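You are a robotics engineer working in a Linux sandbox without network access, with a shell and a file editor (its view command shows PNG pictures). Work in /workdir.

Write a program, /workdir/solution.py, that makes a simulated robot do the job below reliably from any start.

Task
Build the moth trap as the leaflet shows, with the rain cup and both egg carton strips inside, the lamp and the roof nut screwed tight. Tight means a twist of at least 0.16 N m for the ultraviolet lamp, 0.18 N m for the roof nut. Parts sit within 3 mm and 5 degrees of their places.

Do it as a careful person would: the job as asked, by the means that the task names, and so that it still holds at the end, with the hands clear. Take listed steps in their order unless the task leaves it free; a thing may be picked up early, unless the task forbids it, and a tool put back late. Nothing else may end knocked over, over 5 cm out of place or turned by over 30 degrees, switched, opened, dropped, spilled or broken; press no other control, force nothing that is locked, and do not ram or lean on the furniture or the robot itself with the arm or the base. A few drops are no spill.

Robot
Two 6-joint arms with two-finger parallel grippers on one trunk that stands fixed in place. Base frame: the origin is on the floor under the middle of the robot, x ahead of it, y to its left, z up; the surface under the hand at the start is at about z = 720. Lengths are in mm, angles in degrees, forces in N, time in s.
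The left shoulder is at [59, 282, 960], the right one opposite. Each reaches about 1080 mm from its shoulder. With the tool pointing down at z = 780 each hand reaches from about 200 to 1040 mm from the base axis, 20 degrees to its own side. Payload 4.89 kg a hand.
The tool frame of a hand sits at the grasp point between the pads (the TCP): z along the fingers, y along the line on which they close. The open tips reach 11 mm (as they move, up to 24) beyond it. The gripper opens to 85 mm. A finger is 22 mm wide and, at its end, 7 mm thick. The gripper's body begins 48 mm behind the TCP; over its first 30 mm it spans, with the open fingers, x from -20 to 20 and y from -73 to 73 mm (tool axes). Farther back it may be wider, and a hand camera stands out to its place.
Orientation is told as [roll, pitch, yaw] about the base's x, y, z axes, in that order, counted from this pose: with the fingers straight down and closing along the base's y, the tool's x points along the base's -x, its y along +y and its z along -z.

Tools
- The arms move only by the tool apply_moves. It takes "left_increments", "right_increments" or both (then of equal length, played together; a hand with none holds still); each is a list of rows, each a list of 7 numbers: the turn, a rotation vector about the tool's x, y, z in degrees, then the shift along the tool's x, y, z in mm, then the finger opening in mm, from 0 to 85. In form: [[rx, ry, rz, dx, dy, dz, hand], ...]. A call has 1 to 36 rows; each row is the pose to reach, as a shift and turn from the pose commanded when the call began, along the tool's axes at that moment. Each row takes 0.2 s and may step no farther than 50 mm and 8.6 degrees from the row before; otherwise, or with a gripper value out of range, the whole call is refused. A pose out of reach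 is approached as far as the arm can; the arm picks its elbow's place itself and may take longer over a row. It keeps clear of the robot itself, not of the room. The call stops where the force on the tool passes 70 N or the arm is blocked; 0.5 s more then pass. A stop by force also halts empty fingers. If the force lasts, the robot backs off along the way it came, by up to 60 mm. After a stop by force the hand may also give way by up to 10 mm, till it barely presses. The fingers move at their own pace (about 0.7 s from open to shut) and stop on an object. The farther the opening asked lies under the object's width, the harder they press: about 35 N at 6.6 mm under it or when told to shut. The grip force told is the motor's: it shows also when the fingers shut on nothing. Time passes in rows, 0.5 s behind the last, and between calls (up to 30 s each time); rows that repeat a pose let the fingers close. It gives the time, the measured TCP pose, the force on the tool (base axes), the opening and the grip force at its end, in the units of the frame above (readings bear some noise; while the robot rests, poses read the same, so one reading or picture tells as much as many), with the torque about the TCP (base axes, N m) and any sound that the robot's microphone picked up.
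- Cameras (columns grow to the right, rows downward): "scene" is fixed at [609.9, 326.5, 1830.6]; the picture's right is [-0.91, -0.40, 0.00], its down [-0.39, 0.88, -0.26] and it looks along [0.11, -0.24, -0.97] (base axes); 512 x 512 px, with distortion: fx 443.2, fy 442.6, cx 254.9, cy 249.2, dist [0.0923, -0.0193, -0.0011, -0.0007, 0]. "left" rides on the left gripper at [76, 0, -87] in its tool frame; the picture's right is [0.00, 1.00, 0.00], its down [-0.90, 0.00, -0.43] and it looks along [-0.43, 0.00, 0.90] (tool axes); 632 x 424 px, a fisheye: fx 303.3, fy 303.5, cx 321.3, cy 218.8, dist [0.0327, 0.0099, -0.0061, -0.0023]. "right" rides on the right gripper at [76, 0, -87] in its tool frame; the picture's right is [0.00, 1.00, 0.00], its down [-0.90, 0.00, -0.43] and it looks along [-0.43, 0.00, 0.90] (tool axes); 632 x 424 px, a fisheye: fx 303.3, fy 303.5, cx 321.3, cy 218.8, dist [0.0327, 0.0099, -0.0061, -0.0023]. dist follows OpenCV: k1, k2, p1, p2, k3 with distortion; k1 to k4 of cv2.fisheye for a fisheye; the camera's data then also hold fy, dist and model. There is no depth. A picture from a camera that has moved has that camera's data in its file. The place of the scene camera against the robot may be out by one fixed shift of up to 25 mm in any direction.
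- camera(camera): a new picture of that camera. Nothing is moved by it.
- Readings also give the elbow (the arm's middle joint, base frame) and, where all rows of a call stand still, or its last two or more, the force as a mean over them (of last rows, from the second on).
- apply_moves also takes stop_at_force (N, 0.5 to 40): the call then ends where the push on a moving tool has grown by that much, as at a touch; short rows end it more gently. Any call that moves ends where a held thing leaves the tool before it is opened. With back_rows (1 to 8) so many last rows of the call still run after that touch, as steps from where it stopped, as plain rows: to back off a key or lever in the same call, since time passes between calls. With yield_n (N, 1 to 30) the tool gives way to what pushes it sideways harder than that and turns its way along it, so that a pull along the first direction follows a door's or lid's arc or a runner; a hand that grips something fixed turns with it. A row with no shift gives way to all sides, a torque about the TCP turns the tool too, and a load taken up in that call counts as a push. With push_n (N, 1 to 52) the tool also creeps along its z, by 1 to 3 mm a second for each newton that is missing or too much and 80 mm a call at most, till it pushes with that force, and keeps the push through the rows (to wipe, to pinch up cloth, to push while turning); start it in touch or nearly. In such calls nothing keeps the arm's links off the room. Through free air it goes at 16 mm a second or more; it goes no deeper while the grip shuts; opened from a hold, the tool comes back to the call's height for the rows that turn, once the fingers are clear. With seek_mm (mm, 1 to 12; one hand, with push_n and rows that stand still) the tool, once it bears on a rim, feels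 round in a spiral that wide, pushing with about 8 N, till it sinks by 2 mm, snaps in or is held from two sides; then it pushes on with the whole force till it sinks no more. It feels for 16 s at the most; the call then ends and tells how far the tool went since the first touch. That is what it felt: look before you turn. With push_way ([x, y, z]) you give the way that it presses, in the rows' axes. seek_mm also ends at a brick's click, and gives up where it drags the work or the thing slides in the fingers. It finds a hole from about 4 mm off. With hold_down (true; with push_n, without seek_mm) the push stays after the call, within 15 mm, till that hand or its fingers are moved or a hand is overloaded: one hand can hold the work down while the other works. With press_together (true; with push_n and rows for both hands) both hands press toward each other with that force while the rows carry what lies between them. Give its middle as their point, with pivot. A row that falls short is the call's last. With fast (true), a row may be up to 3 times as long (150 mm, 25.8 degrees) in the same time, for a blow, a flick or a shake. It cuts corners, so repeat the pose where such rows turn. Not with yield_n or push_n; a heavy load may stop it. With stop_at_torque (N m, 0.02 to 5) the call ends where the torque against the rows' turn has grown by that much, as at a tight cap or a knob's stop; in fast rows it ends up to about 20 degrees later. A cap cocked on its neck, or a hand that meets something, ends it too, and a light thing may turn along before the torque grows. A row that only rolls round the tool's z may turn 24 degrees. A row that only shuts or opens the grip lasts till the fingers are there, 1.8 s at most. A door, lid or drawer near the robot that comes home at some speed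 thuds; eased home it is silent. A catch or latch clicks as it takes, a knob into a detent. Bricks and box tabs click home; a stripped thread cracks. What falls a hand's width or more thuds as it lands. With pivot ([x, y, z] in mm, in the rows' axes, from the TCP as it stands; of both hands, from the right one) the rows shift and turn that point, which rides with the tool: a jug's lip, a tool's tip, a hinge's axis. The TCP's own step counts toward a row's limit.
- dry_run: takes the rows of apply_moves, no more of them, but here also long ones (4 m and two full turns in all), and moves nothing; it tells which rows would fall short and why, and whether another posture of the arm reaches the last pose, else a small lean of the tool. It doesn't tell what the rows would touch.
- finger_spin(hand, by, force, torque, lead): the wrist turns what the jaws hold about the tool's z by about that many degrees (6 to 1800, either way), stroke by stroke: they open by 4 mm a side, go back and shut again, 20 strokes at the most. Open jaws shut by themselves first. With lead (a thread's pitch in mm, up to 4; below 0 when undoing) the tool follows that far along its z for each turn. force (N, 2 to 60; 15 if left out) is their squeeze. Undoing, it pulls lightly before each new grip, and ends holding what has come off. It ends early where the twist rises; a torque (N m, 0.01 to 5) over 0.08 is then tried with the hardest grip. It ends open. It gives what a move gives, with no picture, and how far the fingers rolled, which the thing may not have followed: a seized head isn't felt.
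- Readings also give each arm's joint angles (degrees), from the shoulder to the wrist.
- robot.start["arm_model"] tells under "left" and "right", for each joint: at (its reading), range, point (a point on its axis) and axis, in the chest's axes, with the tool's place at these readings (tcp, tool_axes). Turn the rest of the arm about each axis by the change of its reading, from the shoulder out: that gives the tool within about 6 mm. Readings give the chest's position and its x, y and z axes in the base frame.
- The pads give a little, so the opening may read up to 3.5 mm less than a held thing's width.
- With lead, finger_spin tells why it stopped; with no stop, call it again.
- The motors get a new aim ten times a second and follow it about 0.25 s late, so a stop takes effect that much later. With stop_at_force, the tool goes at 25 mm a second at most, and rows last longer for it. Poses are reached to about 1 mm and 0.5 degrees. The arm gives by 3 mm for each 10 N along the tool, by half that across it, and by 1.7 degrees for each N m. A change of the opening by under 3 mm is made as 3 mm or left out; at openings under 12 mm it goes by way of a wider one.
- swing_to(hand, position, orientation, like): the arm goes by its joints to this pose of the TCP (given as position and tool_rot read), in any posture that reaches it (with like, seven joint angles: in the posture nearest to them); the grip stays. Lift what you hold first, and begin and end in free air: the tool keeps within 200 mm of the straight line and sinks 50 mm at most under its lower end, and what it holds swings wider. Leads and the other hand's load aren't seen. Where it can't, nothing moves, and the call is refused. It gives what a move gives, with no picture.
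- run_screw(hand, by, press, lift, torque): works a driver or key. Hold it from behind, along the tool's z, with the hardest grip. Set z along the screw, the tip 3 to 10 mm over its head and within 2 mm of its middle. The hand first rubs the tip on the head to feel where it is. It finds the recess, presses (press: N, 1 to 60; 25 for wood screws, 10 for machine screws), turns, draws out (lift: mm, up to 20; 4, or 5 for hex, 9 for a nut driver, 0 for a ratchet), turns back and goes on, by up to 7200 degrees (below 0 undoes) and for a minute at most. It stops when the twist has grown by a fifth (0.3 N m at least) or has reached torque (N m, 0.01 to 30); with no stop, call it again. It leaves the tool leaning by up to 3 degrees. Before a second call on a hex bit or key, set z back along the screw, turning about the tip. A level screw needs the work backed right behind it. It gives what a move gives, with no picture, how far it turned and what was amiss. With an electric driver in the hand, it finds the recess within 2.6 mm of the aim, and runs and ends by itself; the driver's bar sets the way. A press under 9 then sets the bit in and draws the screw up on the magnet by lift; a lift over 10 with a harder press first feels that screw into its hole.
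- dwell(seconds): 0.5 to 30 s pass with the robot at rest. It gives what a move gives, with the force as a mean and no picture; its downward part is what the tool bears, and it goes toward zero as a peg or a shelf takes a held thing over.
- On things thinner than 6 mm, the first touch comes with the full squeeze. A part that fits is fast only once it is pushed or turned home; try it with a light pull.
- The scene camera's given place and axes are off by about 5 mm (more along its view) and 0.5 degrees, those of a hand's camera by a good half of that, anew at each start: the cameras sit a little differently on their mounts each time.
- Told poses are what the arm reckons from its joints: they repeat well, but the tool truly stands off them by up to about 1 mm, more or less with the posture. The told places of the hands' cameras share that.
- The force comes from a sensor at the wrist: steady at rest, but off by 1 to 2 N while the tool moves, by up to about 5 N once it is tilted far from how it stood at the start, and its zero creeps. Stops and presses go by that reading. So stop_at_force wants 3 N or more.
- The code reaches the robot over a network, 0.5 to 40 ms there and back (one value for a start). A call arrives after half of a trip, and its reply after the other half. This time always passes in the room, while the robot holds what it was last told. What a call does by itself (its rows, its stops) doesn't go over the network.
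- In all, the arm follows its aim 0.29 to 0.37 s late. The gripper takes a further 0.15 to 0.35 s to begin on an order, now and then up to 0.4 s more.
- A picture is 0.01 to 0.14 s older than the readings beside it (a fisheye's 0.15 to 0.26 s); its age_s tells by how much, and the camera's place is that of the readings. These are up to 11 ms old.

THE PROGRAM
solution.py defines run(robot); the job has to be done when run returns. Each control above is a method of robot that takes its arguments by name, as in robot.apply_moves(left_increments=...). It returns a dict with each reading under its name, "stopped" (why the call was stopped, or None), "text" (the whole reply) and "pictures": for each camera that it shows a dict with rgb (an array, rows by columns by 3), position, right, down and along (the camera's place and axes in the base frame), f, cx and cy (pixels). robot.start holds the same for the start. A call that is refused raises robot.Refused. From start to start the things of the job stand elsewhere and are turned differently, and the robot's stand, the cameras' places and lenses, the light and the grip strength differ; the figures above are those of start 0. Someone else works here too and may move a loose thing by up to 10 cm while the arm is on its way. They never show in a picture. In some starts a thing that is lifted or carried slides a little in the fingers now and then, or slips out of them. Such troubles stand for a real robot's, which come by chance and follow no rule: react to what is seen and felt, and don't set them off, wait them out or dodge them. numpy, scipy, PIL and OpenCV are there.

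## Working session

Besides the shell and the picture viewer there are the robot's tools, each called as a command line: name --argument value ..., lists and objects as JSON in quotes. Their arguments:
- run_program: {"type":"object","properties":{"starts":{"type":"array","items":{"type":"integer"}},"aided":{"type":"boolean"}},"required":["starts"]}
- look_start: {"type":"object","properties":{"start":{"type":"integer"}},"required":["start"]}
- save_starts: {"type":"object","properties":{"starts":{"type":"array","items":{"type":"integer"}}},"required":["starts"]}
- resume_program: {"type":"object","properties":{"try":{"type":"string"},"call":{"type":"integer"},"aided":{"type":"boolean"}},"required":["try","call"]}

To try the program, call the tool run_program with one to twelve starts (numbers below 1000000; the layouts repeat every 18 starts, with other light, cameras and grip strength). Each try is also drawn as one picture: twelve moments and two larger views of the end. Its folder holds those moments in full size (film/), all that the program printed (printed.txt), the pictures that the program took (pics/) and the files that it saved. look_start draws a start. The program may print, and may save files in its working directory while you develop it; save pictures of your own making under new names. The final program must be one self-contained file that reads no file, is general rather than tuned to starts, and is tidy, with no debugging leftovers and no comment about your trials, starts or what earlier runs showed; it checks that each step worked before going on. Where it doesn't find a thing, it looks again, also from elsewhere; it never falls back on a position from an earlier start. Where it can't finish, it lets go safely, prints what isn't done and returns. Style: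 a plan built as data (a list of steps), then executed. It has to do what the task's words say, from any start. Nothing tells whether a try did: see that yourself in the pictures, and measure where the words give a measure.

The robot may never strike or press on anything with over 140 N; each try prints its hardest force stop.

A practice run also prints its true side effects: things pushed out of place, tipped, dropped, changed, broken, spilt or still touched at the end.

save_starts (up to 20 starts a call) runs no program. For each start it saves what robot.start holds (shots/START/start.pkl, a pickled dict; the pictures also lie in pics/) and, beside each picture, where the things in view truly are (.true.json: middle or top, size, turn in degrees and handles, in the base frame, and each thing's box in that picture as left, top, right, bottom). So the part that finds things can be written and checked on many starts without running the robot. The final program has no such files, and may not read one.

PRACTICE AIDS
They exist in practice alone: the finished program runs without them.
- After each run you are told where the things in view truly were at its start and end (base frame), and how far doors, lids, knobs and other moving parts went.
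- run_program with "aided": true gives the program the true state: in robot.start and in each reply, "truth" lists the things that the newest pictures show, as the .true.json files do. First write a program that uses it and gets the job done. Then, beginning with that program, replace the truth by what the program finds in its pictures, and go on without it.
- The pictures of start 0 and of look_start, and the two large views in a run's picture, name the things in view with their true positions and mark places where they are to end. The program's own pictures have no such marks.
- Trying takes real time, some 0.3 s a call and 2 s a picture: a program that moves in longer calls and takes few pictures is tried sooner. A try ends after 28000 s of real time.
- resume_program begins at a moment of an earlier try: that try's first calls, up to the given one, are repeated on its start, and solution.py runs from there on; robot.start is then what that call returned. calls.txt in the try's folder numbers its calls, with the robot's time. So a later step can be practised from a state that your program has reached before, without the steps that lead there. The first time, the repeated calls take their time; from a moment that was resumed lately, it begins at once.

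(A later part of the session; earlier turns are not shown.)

View /workdir/v/m.png

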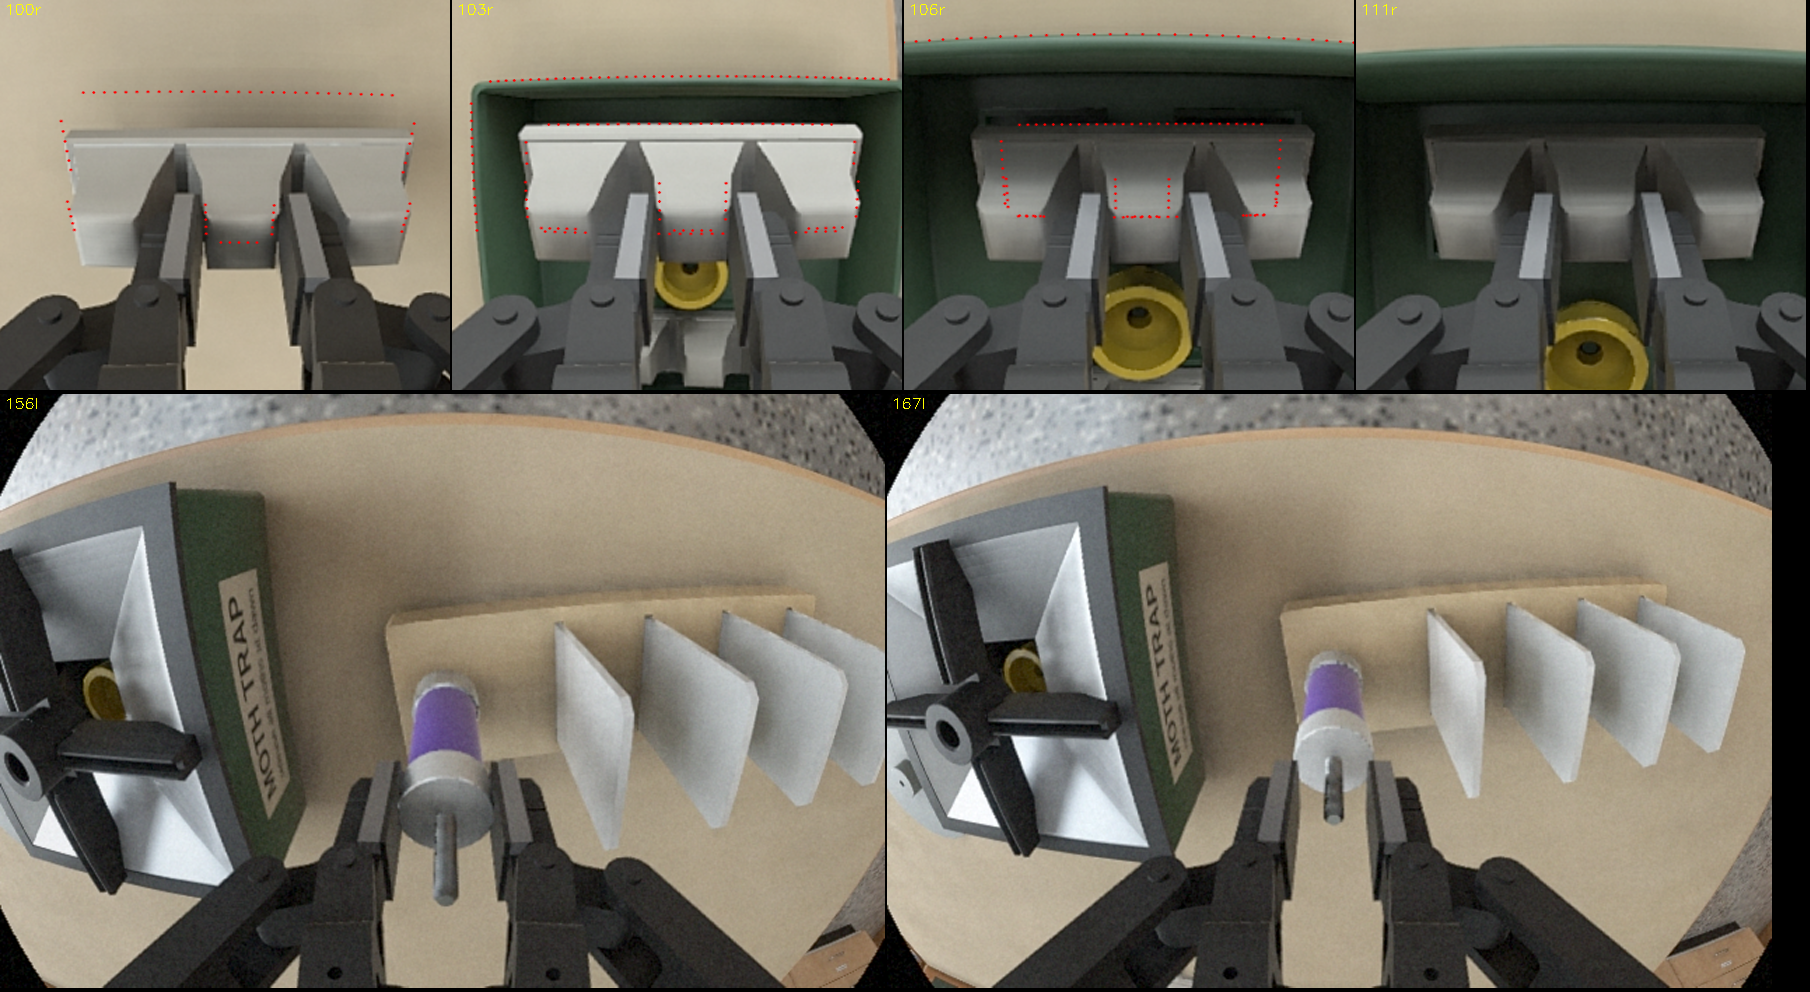

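```bash
cd /workdir && ls && wc -l src/*.py && cat src/p1_geometry.py
```

```text
__pycache__
body.py
dev.py
dev_hooks.py
dev_tail.py
lg.sh
lib0.py
lib1.py
m2.py
m3.py
m4.py
m5.py
meas.py
mk.sh
mont.py
pics
runs
sf.py
sh.py
shots
solution.py
src
start0
t1.py
t2.py
t3.py
v
vis.py
x1.py
x2.py
  385 src/p1_geometry.py
  298 src/p2_vision.py
  108 src/p3_hand.py
  140 src/p4_bench.py
  147 src/p5_handling.py
  117 src/p6_job.py
 1195 total
"""Builds the moth trap of the leaflet with two arms and their hand cameras.

The parts are found by colour and measured by fitting their edges in the pictures.  The
job is a list of steps (see make_plan); each step is checked, and tried again if it failed.
Lengths are in mm, angles in degrees, forces in N; poses are 4 x 4 matrices in the base frame.
"""
import math
from dataclasses import dataclass, field
from typing import Callable, Optional

import cv2
import numpy as np
from scipy.ndimage import gaussian_filter1d
from scipy.spatial.transform import Rotation


class Trouble(Exception):
    """Something did not go as it should; the step may be tried again."""


# ---------------------------------------------------------------- poses

TOOL_DOWN = np.diag([-1.0, 1.0, -1.0, 1.0])


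def shift(x=0.0, y=0.0, z=0.0):
    pose = np.eye(4)
    pose[:3, 3] = x, y, z
    return pose


def turn(x=0.0, y=0.0, z=0.0):
    """The turn by a rotation vector."""
    pose = np.eye(4)
    pose[:3, :3] = Rotation.from_rotvec([x, y, z], degrees=True).as_matrix()
    return pose


def nudge(six):
    return shift(*six[:3]) @ turn(*six[3:])


def six_of(pose):
    return np.r_[pose[:3, 3], Rotation.from_matrix(pose[:3, :3]).as_rotvec(degrees=True)]


def inverse(pose):
    back = np.eye(4)
    back[:3, :3] = pose[:3, :3].T
    back[:3, 3] = -pose[:3, :3].T @ pose[:3, 3]
    return back


def carried(pose, points):
    return points @ pose[:3, :3].T + pose[:3, 3]


def upright(x, y, z, yaw):
    return shift(x, y, z) @ turn(z=yaw)


def tool_pose(x, y, z, yaw, lean=0.0):
    """Fingers down and the camera looking towards yaw; lean tips the fingers that way too."""
    return upright(x, y, z, yaw) @ turn(y=-lean) @ TOOL_DOWN


def yaw_of(pose):
    """Heading of a part's x axis or of a tool, read from the y axis."""
    return math.degrees(math.atan2(-pose[0, 1], pose[1, 1]))


def tilt_of(pose):
    return math.degrees(math.acos(min(1.0, abs(pose[2, 2]))))


def wrap(angle, period=360.0):
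    return (angle + period / 2) % period - period / 2


def apart(a, b):
    """Level distance between two poses."""
    return math.hypot(*(a[:2, 3] - b[:2, 3]))


# ---------------------------------------------------------------- shapes of the parts

# An edge sample is a row: point, tangent, outward direction, cue.  A cue tells how the
# inside differs from the outside, as weights on log RGB of which any one may hold.
ANY, DARK, GREY, GREEN, YELLOW, RED, PURPLE = range(7)
_LIGHT, _COOL = np.full(3, 0.2), np.array([-1.0, 0.0, 1.0])
CUES = np.array([[_LIGHT, -_LIGHT, _COOL / 2, -_COOL / 2],
                 [-_LIGHT * 2] * 4,
                 [_COOL, _COOL, _LIGHT, _LIGHT],
                 [[-1, 1, 0]] * 4,
                 [[0.5, 0.5, -1]] * 4,
                 [[1, -1, 0]] * 4,
                 [[0, -1, 1]] * 4])


def segment(a, b, outward, cue, spacing=3.5):
    a, b = np.array(a, float), np.array(b, float)
    length = np.linalg.norm(b - a)
    count = max(2, round(length / spacing))
    along = (np.arange(count)[:, None] + 0.5) / count
    return np.c_[a + along * (b - a), np.tile(np.r_[(b - a) / length, outward, cue], (count, 1))]


def circle(radius, z, cue):
    angle = np.linspace(0, 2 * np.pi, int(14 + 1.3 * radius), endpoint=False)
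    c, s, zero = np.cos(angle), np.sin(angle), 0 * angle
    return np.c_[radius * c, radius * s, zero + z, -s, c, zero, c, s, zero, zero + cue]


def drum_sides(radius, z0, z1, eye, cue):
    """The two straight outlines of an upright cylinder."""
    distance = math.hypot(eye[0], eye[1])
    if distance < 1.6 * radius:
        return np.zeros((0, 10))
    middle, half = math.atan2(eye[1], eye[0]), math.acos(radius / distance)
    normals = [np.array([math.cos(a), math.sin(a), 0]) for a in (middle - half, middle + half)]
    return np.vstack([segment(radius * n + [0, 0, z0], radius * n + [0, 0, z1], n, cue, 2.5) for n in normals])


def drum_outline(radius, z0, z1, eye, cue):
    """The whole outline of an upright cylinder."""
    top, foot = circle(radius, z1, cue), circle(radius, z0, cue)
    facing = top[:, 6:8] @ eye[:2] > radius
    return np.vstack([top[facing != (eye[2] > z1)], foot[facing != (eye[2] < z0)],
                      drum_sides(radius, z0 + 1, z1 - 1, eye, cue) if z1 - z0 > 5 else top[:0]])


def block_outline(box, eye, cue, trim, foot=True):
    """The outline of a box (x0, x1, y0, y1, z0, z1), without the last bit at the corners."""
    span = np.reshape(box, (3, 2)).astype(float)
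    facing = np.c_[eye < span[:, 0], eye > span[:, 1]]
    edges = [np.zeros((0, 10))]
    for axis, u, v in ((0, 1, 2), (1, 0, 2), (2, 0, 1)):
        for i, j in ((0, 0), (0, 1), (1, 0), (1, 1)):
            if facing[u, i] == facing[v, j] or span[axis, 1] - span[axis, 0] < 3 * trim:
                continue
            if v == 2 and j == 0 and not foot:
                continue
            ends, outward = np.zeros((2, 3)), np.zeros(3)
            ends[:, axis], ends[:, u], ends[:, v] = span[axis] + [trim, -trim], span[u, i], span[v, j]
            outward[u], outward[v] = 2 * i - 1, 2 * j - 1
            edges.append(segment(*ends, outward, cue))
    return np.vstack(edges)


def repeated(edges_of, eye, angles):
    """The edges of one sector of a part, turned to each of the angles."""
    out = []
    for angle in angles:
        spin = turn(z=angle)[:3, :3]
        edges = np.vstack(edges_of(spin.T @ eye))
        out.append(np.c_[(edges[:, :9].reshape(-1, 3) @ spin.T).reshape(-1, 9), edges[:, 9]])
    return np.vstack(out)


def tub_edges(eye):
    return block_outline((-89.6, 89.6, -89.6, 89.6, 0, 74), eye, GREEN, 7)


def fence_edges(eye):
    def half(_):
        long_sides = [segment((s * 16, y, 8), (s * 52, y, 8), (0, 1, 0), ANY) for s in (-1, 1) for y in (29.5, 70.5)]
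        return long_sides + [segment((s * 57.5, 35, 8), (s * 57.5, 65, 8), (s, 0, 0), ANY) for s in (-1, 1)]
    return repeated(half, eye, (0, 180))


def lid_edges(eye):
    def quarter(e):
        edges = []
        for s in (-1, 1):
            edges.append(segment((78.7, s * 9, 30.3), (78.7, s * 75, 30.3), (-1, 0, 0), DARK, 4.5))
            if e[0] < 88:
                edges.append(segment((91, s * 9, 30.3), (91, s * 87, 30.3), (1, 0, 0), DARK, 6))
            if s * e[1] < 5:
                edges.append(segment((32, s * 5.4, 45), (70, s * 5.4, 45), (0, s, 0), DARK))
            elif s * e[1] > 9:
                edges.append(segment((32, s * 5.4, 21.3), (55, s * 5.4, 21.3), (0, s, 0), DARK))
        return edges
    hub = circle(16, 56, DARK)
    return np.vstack([repeated(quarter, eye, (0, 90, 180, 270)), hub[hub[:, 6:8] @ eye[:2] < 16],
                      circle(6.9, 56, DARK)])


def strip_edges(eye):
    def half(e):
        edges = []
        for x in (-36, 0, 36):
            if e[1] < 8:
                edges.append(segment((x - 6, 7.8, 40), (x + 6, 7.8, 40), (0, 1, 1), ANY, 2.5))
            if e[0] < x + 8:
                edges.append(segment((x + 8.6, -6, 40), (x + 8.6, 6, 40), (1, 0, 1), ANY, 2.5))
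        return edges or [np.zeros((0, 10))]
    return np.vstack([block_outline((-55, 55, -18, 18, 0, 9.5), eye, GREY, 3.5), repeated(half, eye, (0, 180))])


def cup_edges(eye):
    return np.vstack([drum_outline(17.9, 18, 34, eye, YELLOW), circle(14, 34, DARK), drum_sides(11.9, 2, 15, eye, YELLOW)])


def nut_edges(eye):
    return np.vstack([drum_outline(13.8, 6, 16, eye, RED), circle(3.2, 16, DARK)])


def roof_edges(eye):
    return np.vstack([drum_outline(80, 0, 3, eye, GREY), circle(17, 20, ANY), drum_sides(17, 6, 18, eye, ANY),
                      circle(3.2, 20, DARK)])


def lamp_edges(eye):
    return np.vstack([drum_sides(12.2, 30, 76, eye, PURPLE), circle(13.9, 92, ANY), circle(13.9, 78.5, ANY),
                      drum_sides(13.9, 80, 91, eye, ANY), circle(12.2, 27.7, ANY), drum_sides(13.9, 14, 26, eye, ANY),
                      drum_sides(2.8, 96, 119, eye, ANY)])


def vane_edges(eye):
    return block_outline((-28.5, 28.5, -1.55, 1.55, 0, 96), eye, GREY, 6, foot=False)


def row_edges(eye):
    """The four vanes as they stand in their rack."""
    return np.vstack([vane_edges(eye - [0, y, 0]) + np.r_[0, y, np.zeros(8)] for y in ROW_SPACING])


def pad_edges(_):
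    """The pads of the open gripper, in the tool frame."""
    edges = []
    for s in (-1, 1):
        edges += [segment((-10.5, s * 42.55, -20), (-10.5, s * 42.55, -1), (-1, 0, 0), DARK, 2),
                  segment((-7, s * 42.55, 10.2), (7, s * 42.55, 10.2), (0, 0, 1), DARK, 2),
                  segment((9, s * 43.7, 10.2), (9, s * 47.5, 10.2), (0, 0, 1), DARK, 1.2)]
    return np.vstack(edges)


@dataclass
class Grip:
    """How a kind of part is held."""
    width: float                # of the part between the pads
    opening: float              # of the fingers before and after
    squeeze: float              # how far under the width they are sent
    tips: float                 # height of the finger tips on the part
    yaws: tuple = tuple(range(0, 360, 15))
    offsets: tuple = (0,)       # of the fingers from the part's middle, along the line on which they close


@dataclass(eq=False)
class Shape:
    """A kind of part.  Its frame lies in the middle of its foot, with z up."""
    name: str
    edges: Optional[Callable]
    solids: list                # boxes (x0, x1, y0, y1, z0, z1) and cylinders (radius, z0, z1)
    half: tuple = (0, 0)        # half its length and width; one number: its radius
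    height: float = 0
    period: float = 0           # the turn after which it looks the same; 0: round
    colour: str = 'grey'
    levels: tuple = ()          # heights at which that colour fills its outline
    stands: float = 0           # how far over the table its foot is at first
    grip: Optional[Grip] = None


def mirrored(*boxes):
    return [b for x0, x1, y0, y1, z0, z1 in boxes for b in (
        (x0, x1, y0, y1, z0, z1), (-x1, -x0, y0, y1, z0, z1), (y0, y1, x0, x1, z0, z1), (y0, y1, -x1, -x0, z0, z1))]


TUB = Shape('tub', tub_edges, mirrored((86, 89, -89, 89, 0, 73.5)), (90, 90), 74, 90, 'green', (4, 72), 0,
            Grip(4, 26, 4, 46, (0, 90, 180, 270), (-88, 88)))
LID = Shape('funnel lid', lid_edges,
            [(15.6, 21, 55.6)] + mirrored((20, 85, -5, 5, 22, 44.6), (80, 90.4, -90.4, 90.4, 27.5, 29.8)),
            (91, 91), 56, 90, 'grey', (28,), 0, Grip(32, 52, 8, 46))
STRIP = Shape('egg carton strip', strip_edges,
              [(x - w, x + w, -w + 1, w - 1, 0, z) for x in (-36, 0, 36) for w, z in ((9, 39), (12, 24), (15, 14))],
              (55, 18), 40, 180, 'grey', (8,), 0, Grip(23, 26, 23, 27, (90, 270)))
CUP = Shape('rain cup', cup_edges, [(17.3, 18.5, 33.5)], (18,), 34, 0, 'yellow', (20, 33), 0, Grip(36, 54, 3, 16))
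NUT = Shape('roof nut', nut_edges, [(13.3, 6.5, 15.5)], (14,), 16, 0, 'red', (7, 15), 0, Grip(28, 46, 6, 4))
ROOF = Shape('rain roof', roof_edges, [(79.4, 0.3, 2.6), (16.5, 2, 19.6)], (80,), 20, 0, 'grey', (2,), 0,
             Grip(34, 54, 7, 5))
LAMP = Shape('ultraviolet lamp', lamp_edges, [(13.4, 12.5, 27.3), (11.7, 27, 79), (13.4, 79, 91.6), (2.3, 91, 122)],
             (14,), 122, 0, 'purple', (36, 62), 12, Grip(28, 46, 6, 77))
VANE = Shape('vane', vane_edges, [(-28, 28, -1.2, 1.2, 0, 95.5)], (28.5, 1.5), 96, 180, 'grey', (26, 88), 6,
             Grip(3, 22, 3, 66, (0, 180)))
ROW_SPACING = (-63, -21, 21, 63)
ROW = Shape('row of vanes', row_edges, [(-28, 28, y - 1.2, y + 1.2, 0, 95.5) for y in ROW_SPACING], (28.5, 64.5), 96, 180,
            'grey', (26, 88), 6)
RACK = Shape('vane rack', None, [(-35, 35, -137, 137, 0, 17)], (36, 138), 18)     # wide enough for a lamp at either end
FENCES = Shape('fences', fence_edges, TUB.solids)
OPEN_TUB = Shape('open tub', lambda eye: np.vstack([tub_edges(eye), fence_edges(eye)]), TUB.solids)
PADS = Shape('finger pads', pad_edges, [])


@dataclass(eq=False)
class Part:
    shape: Shape
    pose: np.ndarray
    fitted: bool = False        # it sits in its place in the trap

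    @property
    def top(self):
        return self.pose[2, 3] + self.shape.height


def level_distance(half, points):
    """How far points lie outside a rectangle or circle about the origin; below 0 inside."""
    if len(half) == 1:
        return np.hypot(points[..., 0], points[..., 1]) - half[0]
    beyond = np.abs(points[..., :2]) - half
    return np.linalg.norm(np.maximum(beyond, 0), axis=-1) + np.minimum(beyond.max(-1), 0)


def lattice(*spans, spacing):
    axes = [np.linspace(low, high, 1 + math.ceil((high - low) / spacing)) for low, high in spans]
    return np.stack(np.meshgrid(*axes, indexing='ij'), -1).reshape(-1, len(spans))


def footprint(shape, pose):
    """Points that cover the patch of table under a part."""
    length, width = shape.half[0], shape.half[-1]
    points = lattice((-length, length), (-width, width), (0, 0), spacing=12)
    if len(shape.half) == 1:
        points *= (length / np.maximum(np.linalg.norm(points, axis=1), length))[:, None]
    return carried(pose, points)


def room_around(points, parts):
    """The least level distance by which points that come down from above miss these parts."""
    room = 100.0
    for part in parts:
        local = carried(inverse(part.pose), points)
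        for solid in part.shape.solids:
            low = local[local[:, 2] < solid[-1] + 4]
            if len(low):
                span = np.reshape(solid[:4], (2, 2)) if len(solid) == 6 else np.array([[-solid[0], solid[0]]])
                room = min(room, level_distance(np.diff(span)[:, 0] / 2, low[:, :2] - span.mean(1)).min())
    return room


def tip_reach(gap):
    """How far the finger tips reach beyond the TCP at this opening."""
    sine = 0.649 - (85 - gap) / 114.3
    return 10.5 + 57.15 * (math.sqrt(1 - sine * sine) - 0.761)


def gripper_solids(gap):
    half, tip = gap / 2, tip_reach(gap)
    solids = [(-22, 22, -78, 78, -120, -45)]
    for x, inner, outer, z0, z1 in ((12, half - 1, half + 13, tip - 40, tip + 1), (20, half - 6, 78, -60, tip - 36)):
        solids += [(-x, x, inner, outer, z0, z1), (-x, x, -outer, -inner, z0, z1)]
    return solids


def gripper_points(gap):
    """Points on the undersides of fingers, knuckles, body and camera, in the tool frame."""
    half, tip = gap / 2, tip_reach(gap)
    fingers = np.vstack([lattice((-11, 11), (half, half + 8), (tip, tip), spacing=6),
                         lattice((-11, 11), (half + 14, half + 14), (-10, -10), spacing=8),
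                         lattice((-20, 20), (half, half + 32), (-20, -20), spacing=10)])
    return np.vstack([fingers, fingers * [1, -1, 1], lattice((-20, 20), (-73, 73), (-48, -48), spacing=14),
                      lattice((-48, 104), (-46, 46), (-66, -66), spacing=14)])


def hidden(eye, points, pose, solids):
    """Which of the points these solids hide from the eye."""
    back = inverse(pose)
    eye = carried(back, eye)
    way = carried(back, points) - eye
    way[np.abs(way) < 1e-9] = 1e-9
    end = 1 - 0.6 / np.linalg.norm(way, axis=1)
    covered = np.zeros(len(points), bool)
    for solid in solids:
        if len(solid) == 6:
            t0, t1 = (np.array(solid[0::2]) - eye) / way, (np.array(solid[1::2]) - eye) / way
            enter, leave = np.minimum(t0, t1).max(1), np.maximum(t0, t1).min(1)
        else:
            radius, z0, z1 = solid
            a, b = (way[:, :2] ** 2).sum(1), way[:, :2] @ eye[:2]
            root = np.sqrt(np.maximum(b * b - a * (eye[:2] @ eye[:2] - radius ** 2), 0))
            t0, t1 = (z0 - eye[2]) / way[:, 2], (z1 - eye[2]) / way[:, 2]
            enter = np.maximum((-b - root) / a, np.minimum(t0, t1))
            leave = np.minimum((-b + root) / a, np.maximum(t0, t1))
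        covered |= (enter < leave) & (leave > 0) & (enter < end)
    return covered
```

```bash
cd /workdir && cat src/p2_vision.py src/p3_hand.py
```

```text
# ---------------------------------------------------------------- seeing

TABLE_GUESS = 720.0
FIELD = (450, 1200, -700, 800)      # the stretch of the base frame that is searched: x0, x1, y0, y1
CELL = 2.5                          # mm a pixel in the maps of the table
STANDING = np.array([30, 30, 0.1, 0.05, 0.05, 30])    # how freely a standing part may deviate in a fit
LOOSE = np.array([6, 6, 6, 6, 6, 6.0])              # the same for one that may sit askew
HELD = np.array([3, 0.3, 0.15, 0.1, 0.3, 0.3])      # the same for one between the pads, in the tool's axes
SLID = np.array([4, 0.3, 8, 0.1, 5, 0.3])           # and for one that may have slid there


class Lens:
    """What is known about a hand's camera: how it truly sits, and how the table looks in it."""

    def __init__(self):
        self.error = np.zeros(6)
        self.table_colour = None
        self.mounts = []

    @property
    def mount(self):
        """The told pose of the camera in the tool frame, as a mean over all pictures."""
        return self.mounts[0] @ nudge(np.mean([six_of(inverse(self.mounts[0]) @ m) for m in self.mounts], axis=0))


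class View:
    """A picture from a hand's camera."""

    def __init__(self, picture, lens, tool, gap):
        self.rgb = np.asarray(picture['rgb'], np.float32)
        self.focal = np.array([picture['f'], picture['fy']])
        self.centre = np.array([picture['cx'], picture['cy']])
        self.dist, self.lens, self.gap = picture['dist'], lens, gap
        told = shift(*picture['position'])
        told[:3, :3] = Rotation.from_matrix(np.c_[picture['right'], picture['down'], picture['along']]).as_matrix()
        lens.mounts.append(inverse(tool) @ told)
        self.tool = tool @ nudge(six_of(inverse(tool) @ told @ inverse(lens.mount)) / 2)
        self.told = self.tool @ lens.mount
        self._classes = None

    @property
    def pose(self):
        return self.told @ nudge(self.lens.error)

    def pixels(self, local):
        """Where points, given in the camera's frame, lie in the picture."""
        radius = np.hypot(local[:, 0], local[:, 1]) + 1e-12
        angle = np.arctan2(radius, local[:, 2])
        bent = angle * np.polyval(np.r_[self.dist[::-1], 1], np.minimum(angle, 1.3) ** 2)
        return local[:, :2] * (bent / radius)[:, None] * self.focal + self.centre

    def project(self, points):
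        return self.pixels(carried(inverse(self.pose), points))

    def shows(self, points, gripper=True):
        """Which points lie in the picture, clear of the gripper."""
        uv = self.project(points)
        inside = (uv > 6).all(1) & (uv < np.array(self.rgb.shape[1::-1]) - 7).all(1)
        inside &= np.linalg.norm((uv - self.centre) / self.focal, axis=1) < 1.05
        if gripper:
            inside &= ~hidden(self.pose[:3, 3], points, self.tool, gripper_solids(self.gap))
        return inside

    def tones(self):
        """Warmth and greenness of each pixel."""
        log = np.log(cv2.GaussianBlur(self.rgb, (0, 0), 1.0) + 4)
        return np.dstack([log[..., 0] - log[..., 2], log[..., 1] - (log[..., 0] + log[..., 2]) / 2])

    def colour(self, name):
        """A mask of the pixels that have this colour, judged against the table's."""
        if self._classes is None:
            warm, green = np.moveaxis(self.tones() - self.lens.table_colour, 2, 0)
            self._classes = {
                'wood': (np.abs(warm) < 0.14) & (np.abs(green) < 0.06),
                'grey': (warm < -0.11) & (np.abs(green + 0.03) < 0.08),
                'green': (warm < -0.1) & (green > 0.07),
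                'yellow': (warm > 0.3) & (green > 0.1),
                'red': (warm > 0.1) & (green < -0.16),
                'purple': (warm < -0.2) & (green < -0.16)}
        return self._classes[name].astype(np.float32)

    def from_above(self, z, area, colour):
        """Two maps of the level z (rows along x, columns along y): what is in view, and what has the colour."""
        step = 4 * CELL
        x, y = np.arange(area[0] + step / 2, area[1], step), np.arange(area[2] + step / 2, area[3], step)
        points = np.c_[np.repeat(x, len(y)), np.tile(y, len(x)), np.full(len(x) * len(y), z)]
        coarse = np.c_[self.project(points), self.shows(points)].reshape(len(x), len(y), 3).astype(np.float32)
        u, v, seen = cv2.split(cv2.resize(coarse, None, fx=4, fy=4, interpolation=cv2.INTER_LINEAR))
        seen = (seen > 0.9).astype(np.float32)
        return seen, seen * cv2.remap(self.colour(colour), u, v, cv2.INTER_LINEAR)

    def edges_near(self, edges, pose, span):
        """For each edge sample: the best picture edge within span pixels, its normal and its strength."""
        points = carried(pose, edges[:, :3])
        uv = self.project(points)
        tangent = self.project(points + 0.1 * edges[:, 3:6] @ pose[:3, :3].T) - uv
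        tangent /= np.linalg.norm(tangent, axis=1, keepdims=True) + 1e-12
        normal = np.c_[-tangent[:, 1], tangent[:, 0]]
        outward = self.project(points + 0.1 * edges[:, 6:9] @ pose[:3, :3].T) - uv
        normal *= np.where((outward * normal).sum(1) < 0, -1, 1)[:, None]
        steps = np.arange(-span - 3, span + 3.01, 0.5)
        profile = 0
        for side in (-1.5, -0.5, 0.5, 1.5):
            at = (uv[:, None] + steps[None, :, None] * normal[:, None] + side * tangent[:, None]).astype(np.float32)
            profile = profile + cv2.remap(self.rgb, at[..., 0], at[..., 1], cv2.INTER_LINEAR) / 4
        slope = np.linalg.norm(gaussian_filter1d(profile, 1.4, axis=1, order=1), axis=2)
        log_slope = gaussian_filter1d(np.log(profile + 12), 1.4, axis=1, order=1)
        strength = np.einsum('nsc,nkc->nsk', -log_slope, CUES[edges[:, 9].astype(int)]).max(2)
        peak = (slope >= np.roll(slope, 1, 1)) & (slope >= np.roll(slope, -1, 1)) & (np.abs(steps) <= span)
        strength = np.where(peak, strength, 0)
        rows = np.arange(len(edges))
        best = (np.sqrt(np.maximum(strength, 0)) * np.exp(-0.7 * (steps / span) ** 2)).argmax(1).clip(1, len(steps) - 2)
        before, top, after = slope[rows, best - 1], slope[rows, best], slope[rows, best + 1]
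        offset = steps[best] + (0.25 * (before - after) / np.minimum(before - 2 * top + after, -1e-6)).clip(-0.3, 0.3)
        return uv + offset[:, None] * normal, normal, strength[rows, best]


@dataclass
class Match:
    """The edge samples of one part that were paired with edges in one picture."""
    view: View
    points: np.ndarray
    found: np.ndarray
    normals: np.ndarray
    expected: int

    def misses(self, pose):
        """Pixels by which the samples miss their edges, for this pose of the part in the camera's frame."""
        return ((self.view.pixels(carried(pose, self.points)) - self.found) * self.normals).sum(1)

    def slopes(self, pose_at):
        """Misses, and how they change with the six numbers that pose_at takes."""
        base = self.misses(pose_at(np.zeros(6)))
        return base, np.stack([(self.misses(pose_at(0.01 * e)) - base) / 0.01 for e in np.eye(6)], 1)


def match(view, shape, pose, span, others=()):
    """Pairs the edges of a part, as far as they are in view, with those in the picture."""
    eye = view.pose[:3, 3]
    edges = shape.edges(carried(inverse(pose), eye))
    points = carried(pose, edges[:, :3])
    seen = view.shows(points, shape is not PADS) & ~hidden(eye, points, pose, shape.solids)
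    for other in others:
        if seen.any():
            seen &= ~hidden(eye, points, other.pose, other.shape.solids)
    edges = edges[seen]
    if not len(edges):
        return Match(view, edges[:, :3], edges[:, :2], edges[:, :2], 0)
    found, normals, strength = view.edges_near(edges, pose, span)
    clear = strength > 0.006
    return Match(view, edges[clear, :3], found[clear], normals[clear], len(edges))


def robust_step(misses, slopes, scale, prior, offset):
    """One Gauss-Newton step that discounts outliers; also gives the information matrix."""
    step = np.zeros(len(prior))
    for _ in range(6):
        weight = 1 / (1 + ((misses + slopes @ step) / scale) ** 2) ** 2
        information = slopes.T @ (slopes * weight[:, None]) + np.diag(prior ** -2.0)
        step = -np.linalg.solve(information, slopes.T @ (weight * misses) + offset / prior ** 2)
    return step, information


@dataclass
class Fit:
    pose: np.ndarray
    support: float              # share of the edges in view that were found where they belong
    count: int                  # their number
    doubt: np.ndarray           # spread of the pose, in the part's axes

    @property
    def good(self):
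        return self.support > 0.55 and self.count >= 16


def fit(views, shape, guess, freedom=STANDING, span=8, others=(), about=None):
    """The pose near the guess at which the part's edges lie on those in the pictures.
    The freedom is told in the part's frame, or else in the frame given as about."""
    about = guess if about is None else about
    local = inverse(about) @ guess
    offset, information = np.zeros(6), np.diag(freedom ** -2.0)
    for width in [w for w in (24, 16, 12, 8, 8, 5, 5, 3.5) if w <= span] + [2.5, 2.5]:
        matches = [match(view, shape, about @ nudge(offset) @ local, width, others) for view in views]
        terms = [m.slopes(lambda d, m=m: inverse(m.view.pose) @ about @ nudge(offset + d) @ local) for m in matches]
        misses, slopes = np.concatenate([t[0] for t in terms]), np.vstack([t[1] for t in terms])
        step, information = robust_step(misses, slopes, width / 2, freedom, offset)
        offset = offset + step
    count = int((np.abs(misses + slopes @ step) < 1.0).sum())
    return Fit(about @ nudge(offset) @ local, count / max(1, sum(m.expected for m in matches)), count,
               np.sqrt(np.diag(np.linalg.inv(information))))


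def outline_mask(shape, yaw, margin, size):
    """The part's outline from above, widened by a margin, on a map of size by size pixels."""
    x, y = (np.indices((size, size)) - size // 2) * CELL
    return (level_distance(shape.half, np.dstack([x, y]) @ turn(z=yaw)[:2, :2]) <= margin).astype(np.float32)


def candidates(views, shape, z, area, count, others):
    """Upright poses with the foot at z where the colours suggest such a part, best first."""
    x, y = np.arange(area[0] + CELL / 2, area[1], CELL), np.arange(area[2] + CELL / 2, area[3], CELL)
    weights, filled = 0, 0
    for view in views:
        seen, coloured = np.min([view.from_above(z + level, area, shape.colour) for level in shape.levels], axis=0)
        eye = view.pose[:3, 3]
        weight = ((1 + ((x[:, None] - eye[0]) ** 2 + (y - eye[1]) ** 2) / (eye[2] - z) ** 2) ** -2).astype(np.float32)
        weights, filled = weights + weight * seen, filled + weight * coloured
    filled = filled / np.maximum(weights, 1e-9)
    empty = (weights > 0) - filled
    size = 2 * int((np.linalg.norm(shape.half) + 24) / CELL) + 1
    yaws = np.arange(0, shape.period, 6.0) if shape.period else [0.0]
    scores = []
    for yaw in yaws:
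        core = outline_mask(shape, yaw, 1.0, size)
        ring = outline_mask(shape, yaw, 18, size) - outline_mask(shape, yaw, 6, size)
        inside, around = [cv2.filter2D(m, -1, k / k.sum(), borderType=cv2.BORDER_CONSTANT)
                          for m, k in ((filled, core), (empty, ring))]
        scores.append(inside * around ** 3)
    best, which = np.max(scores, 0), np.argmax(scores, 0)
    for other in others:
        if not other.fitted:
            best[np.hypot(x[:, None] - other.pose[0, 3], y - other.pose[1, 3]) < max(other.shape.half[-1], 16) + 6] = 0
    poses = []
    while len(poses) < count and best.max() > 0.06:
        i, j = np.unravel_index(best.argmax(), best.shape)
        poses.append(upright(x[i], y[j], z, yaws[which[i, j]]))
        best[np.hypot(x[:, None] - x[i], y - y[j]) < max(22, 0.8 * max(shape.half))] = 0
    return poses


def share_in_view(view, shape, pose):
    return view.shows(carried(pose, shape.edges(carried(inverse(pose), view.pose[:3, 3]))[:, :3])).mean()


def best_views(views, shape, pose, count):
    """Those views that show the part whole and from near."""
    return sorted(views, key=lambda v: -share_in_view(v, shape, pose) ** 2 / np.linalg.norm((v.pose - pose)[:3, 3]))[:count]


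def detect(views, shape, z, area=FIELD, count=1, others=()):
    """Fits of up to count such parts that stand with their feet at z, best first."""
    fits = []
    for guess in candidates(views, shape, z, area, 2 * count + 2, others):
        chosen = best_views(views, shape, guess, 3)
        tries = [fit(chosen, shape, guess @ shift(*offset), STANDING, 8, others) for offset in ((0, 0), (-7, 0), (7, 0), (0, -7), (0, 7))]
        found = max(tries, key=lambda f: f.support)
        if found.good and apart(found.pose, guess) < 18 and max(share_in_view(v, shape, guess) for v in chosen) > 0.6:
            fits.append(found)
    kept = []
    for found in sorted(fits, key=lambda f: -f.support * math.sqrt(f.count)):
        if all(apart(found.pose, k.pose) > 25 for k in kept):
            kept.append(found)
    return kept[:count]


def learn_table_colour(views):
    """The commonest warm tone at the table's level is the table's."""
    x, y = np.meshgrid(np.arange(620, 1050, 8.0), np.arange(-450, 550, 8.0))
    points = np.c_[x.ravel(), y.ravel(), np.full(x.size, TABLE_GUESS)]
    tones = []
    for view in views:
        u, v = view.project(points)[view.shows(points)].round().astype(int).T
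        tones.append(view.tones()[v, u])
    tones = np.vstack(tones)
    tone = np.median(tones[tones[:, 0] > np.percentile(tones[:, 0], 35)], axis=0)
    views[0].lens.table_colour = np.median(tones[np.abs(tones[:, 0] - tone[0]) < 0.06], axis=0)


def calibrate(views, parts, table):
    """Works out how one hand's camera sits, from its own finger pads and from parts that it saw
    from several sides.  Gives the height of the table."""
    lens = views[0].lens
    prior = np.r_[4, 4, 4, 0.35, 0.35, 0.35, 0.5, 0.15, 0.5, 0.2, 0.2, 0.2, np.tile(STANDING, len(parts)), 3]
    state = np.r_[lens.error, np.zeros(len(prior) - 6)]
    feet = [upright(*p.pose[:2, 3], table + p.shape.stands, yaw_of(p.pose)) for p in parts]
    for width in (5, 3.5, 2.5, 2.5) if parts else (24, 16, 8, 5, 3.5, 2.5):
        misses, slopes = [], []
        for view in views:
            anchors = [(PADS, view.tool)] + [(p.shape, shift(z=state[-1]) @ f) for p, f in zip(parts, feet)]
            for index, (shape, anchor) in enumerate(anchors, 1):
                own = slice(6 * index, 6 * index + 6)
                pose = anchor @ nudge(state[own])
                pairs = match(view, shape, pose, width, () if shape is PADS else [p for p in parts if p is not parts[index - 2]])
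                if len(pairs.points) < 12:
                    continue
                block = np.zeros((len(pairs.points), len(state)))
                miss, block[:, :6] = pairs.slopes(lambda d: inverse(view.told @ nudge(state[:6] + d)) @ pose)
                block[:, own] = pairs.slopes(lambda d: inverse(view.pose) @ anchor @ nudge(state[own] + d))[1]
                block[:, -1] = 0 if shape is PADS else block[:, own][:, 2]
                misses.append(miss)
                slopes.append(block)
        if not misses:
            break
        state += robust_step(np.concatenate(misses), np.vstack(slopes), width / 2, prior, state)[0]
        lens.error = state[:6].copy()
    return table + state[-1]



# ---------------------------------------------------------------- moving

MOST_STRETCH, MOST_ROLL = 808, 165  # what is asked at most of an arm's two long links, and of its wrist
MOST_ROWS = 36


class Hand:
    """One arm with its gripper and camera."""

    def __init__(self, robot, side):
        self.robot, self.side = robot, side
        self.sign = 1 if side == 'left' else -1
        self.shoulder = np.array([60.0, 420.0 * self.sign, 960.0])     # on the axis of its first joint
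        self.lens = Lens()
        self.load = None            # the part that it holds
        self.grasp = None           # that part's pose in the tool frame
        self.opening = 85.0         # the opening last asked for
        self.read(robot.start)

    def read(self, reply):
        roll, pitch, yaw = reply[self.side + '_tool_rot']
        self.pose = upright(*reply[self.side + '_position'], yaw) @ turn(y=pitch) @ turn(x=roll) @ TOOL_DOWN
        self.gap = reply[self.side + '_finger_gap']
        self.force = np.array(reply[self.side + '_force'])
        self.torque = np.array(reply[self.side + '_torque'])
        self.stopped = reply.get('stopped')
        if self.load:
            self.load.pose = self.pose @ self.grasp

    def call(self, control, **arguments):
        try:
            reply = getattr(self.robot, control)(**arguments)
        except self.robot.Refused as refusal:
            raise Trouble(f'the robot refused {control}: {refusal}') from refusal
        self.read(reply)
        return reply

    def posture(self, pose):
        """How far the arm is stretched and the wrist is rolled at this pose of the tool."""
        along = pose[:3, 2]
        wrist = pose[:3, 3] - 242 * along - self.shoulder
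        heading = math.atan2(wrist[1], wrist[0]) + self.sign * math.asin(min(1, 138 / math.hypot(*wrist[:2])))
        sideways = np.array([-math.sin(heading), math.cos(heading), 0])
        ahead = np.cross(along, sideways)
        ahead /= np.linalg.norm(ahead)
        roll = math.atan2(np.cross(ahead, pose[:3, 0]) @ along, -ahead @ pose[:3, 0])
        return np.linalg.norm(wrist + 138 * self.sign * sideways - 100 * ahead), math.degrees(roll)

    def reaches(self, pose, spare=0):
        stretch, roll = self.posture(pose)
        return stretch <= MOST_STRETCH - spare and abs(roll) <= MOST_ROLL - spare

    def drawn_in(self, pose):
        """The pose, shifted level towards the shoulder as far as the arm needs."""
        way = (self.shoulder - pose[:3, 3]) * [1, 1, 0]
        for _ in range(100):
            if self.posture(pose)[0] <= MOST_STRETCH:
                break
            pose = shift(*(4 * way / np.linalg.norm(way))) @ pose
        return pose

    def path(self, target, step):
        """Poses on the straight way to the target, turning the way round that the wrist allows."""
        start = self.pose
        swing = yaw_of(target) - yaw_of(start)
        swing += 360 * round((self.posture(target)[1] - self.posture(start)[1] - swing) / 360)
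        lean, way = six_of(inverse(start) @ turn(z=-swing) @ target)[3:], target[:3, 3] - start[:3, 3]
        count = max(1, math.ceil(np.linalg.norm(way) / step), math.ceil((abs(swing) + np.linalg.norm(lean)) / 8))
        poses = []
        for share in np.arange(1, count + 1) / count:
            poses.append(turn(z=share * swing) @ start @ turn(*(share * lean)))
            poses[-1][:3, 3] = start[:3, 3] + share * way
        return poses

    def play(self, poses, **options):
        """Runs through the poses in one call."""
        steps = [six_of(inverse(self.pose) @ pose) for pose in poses]
        rows = [[*map(float, step[3:]), *map(float, step[:3]), float(self.opening)] for step in steps]
        return self.call('apply_moves', **{self.side + '_increments': rows}, **options)

    def move(self, target, step=45.0, **options):
        """Goes straight to the target; tells whether it went all the way."""
        for _ in range(8):
            poses = self.path(target, step)
            self.play((poses + [target])[:MOST_ROWS], **options)
            if self.stopped or len(poses) < MOST_ROWS:
                break
        return not self.stopped

    def go(self, target, step=45.0, **options):
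        """Goes straight to the target, which must lie in free air."""
        if not self.move(target, step, **options):
            raise Trouble(f'the {self.side} arm was stopped: {self.stopped}')
        if np.linalg.norm((self.pose - target)[:3, 3]) > 6:
            raise Trouble(f'the {self.side} arm fell short of its aim')

    def rise(self, height, step=30.0):
        self.go(self.drawn_in(shift(z=height) @ self.pose), step)

    def set_opening(self, opening):
        self.opening = opening
        self.play([self.pose] * 2)

    def look(self):
        picture = self.robot.camera(camera=self.side)['pictures'][self.side]
        return View(picture, self.lens, self.pose, self.gap)
```

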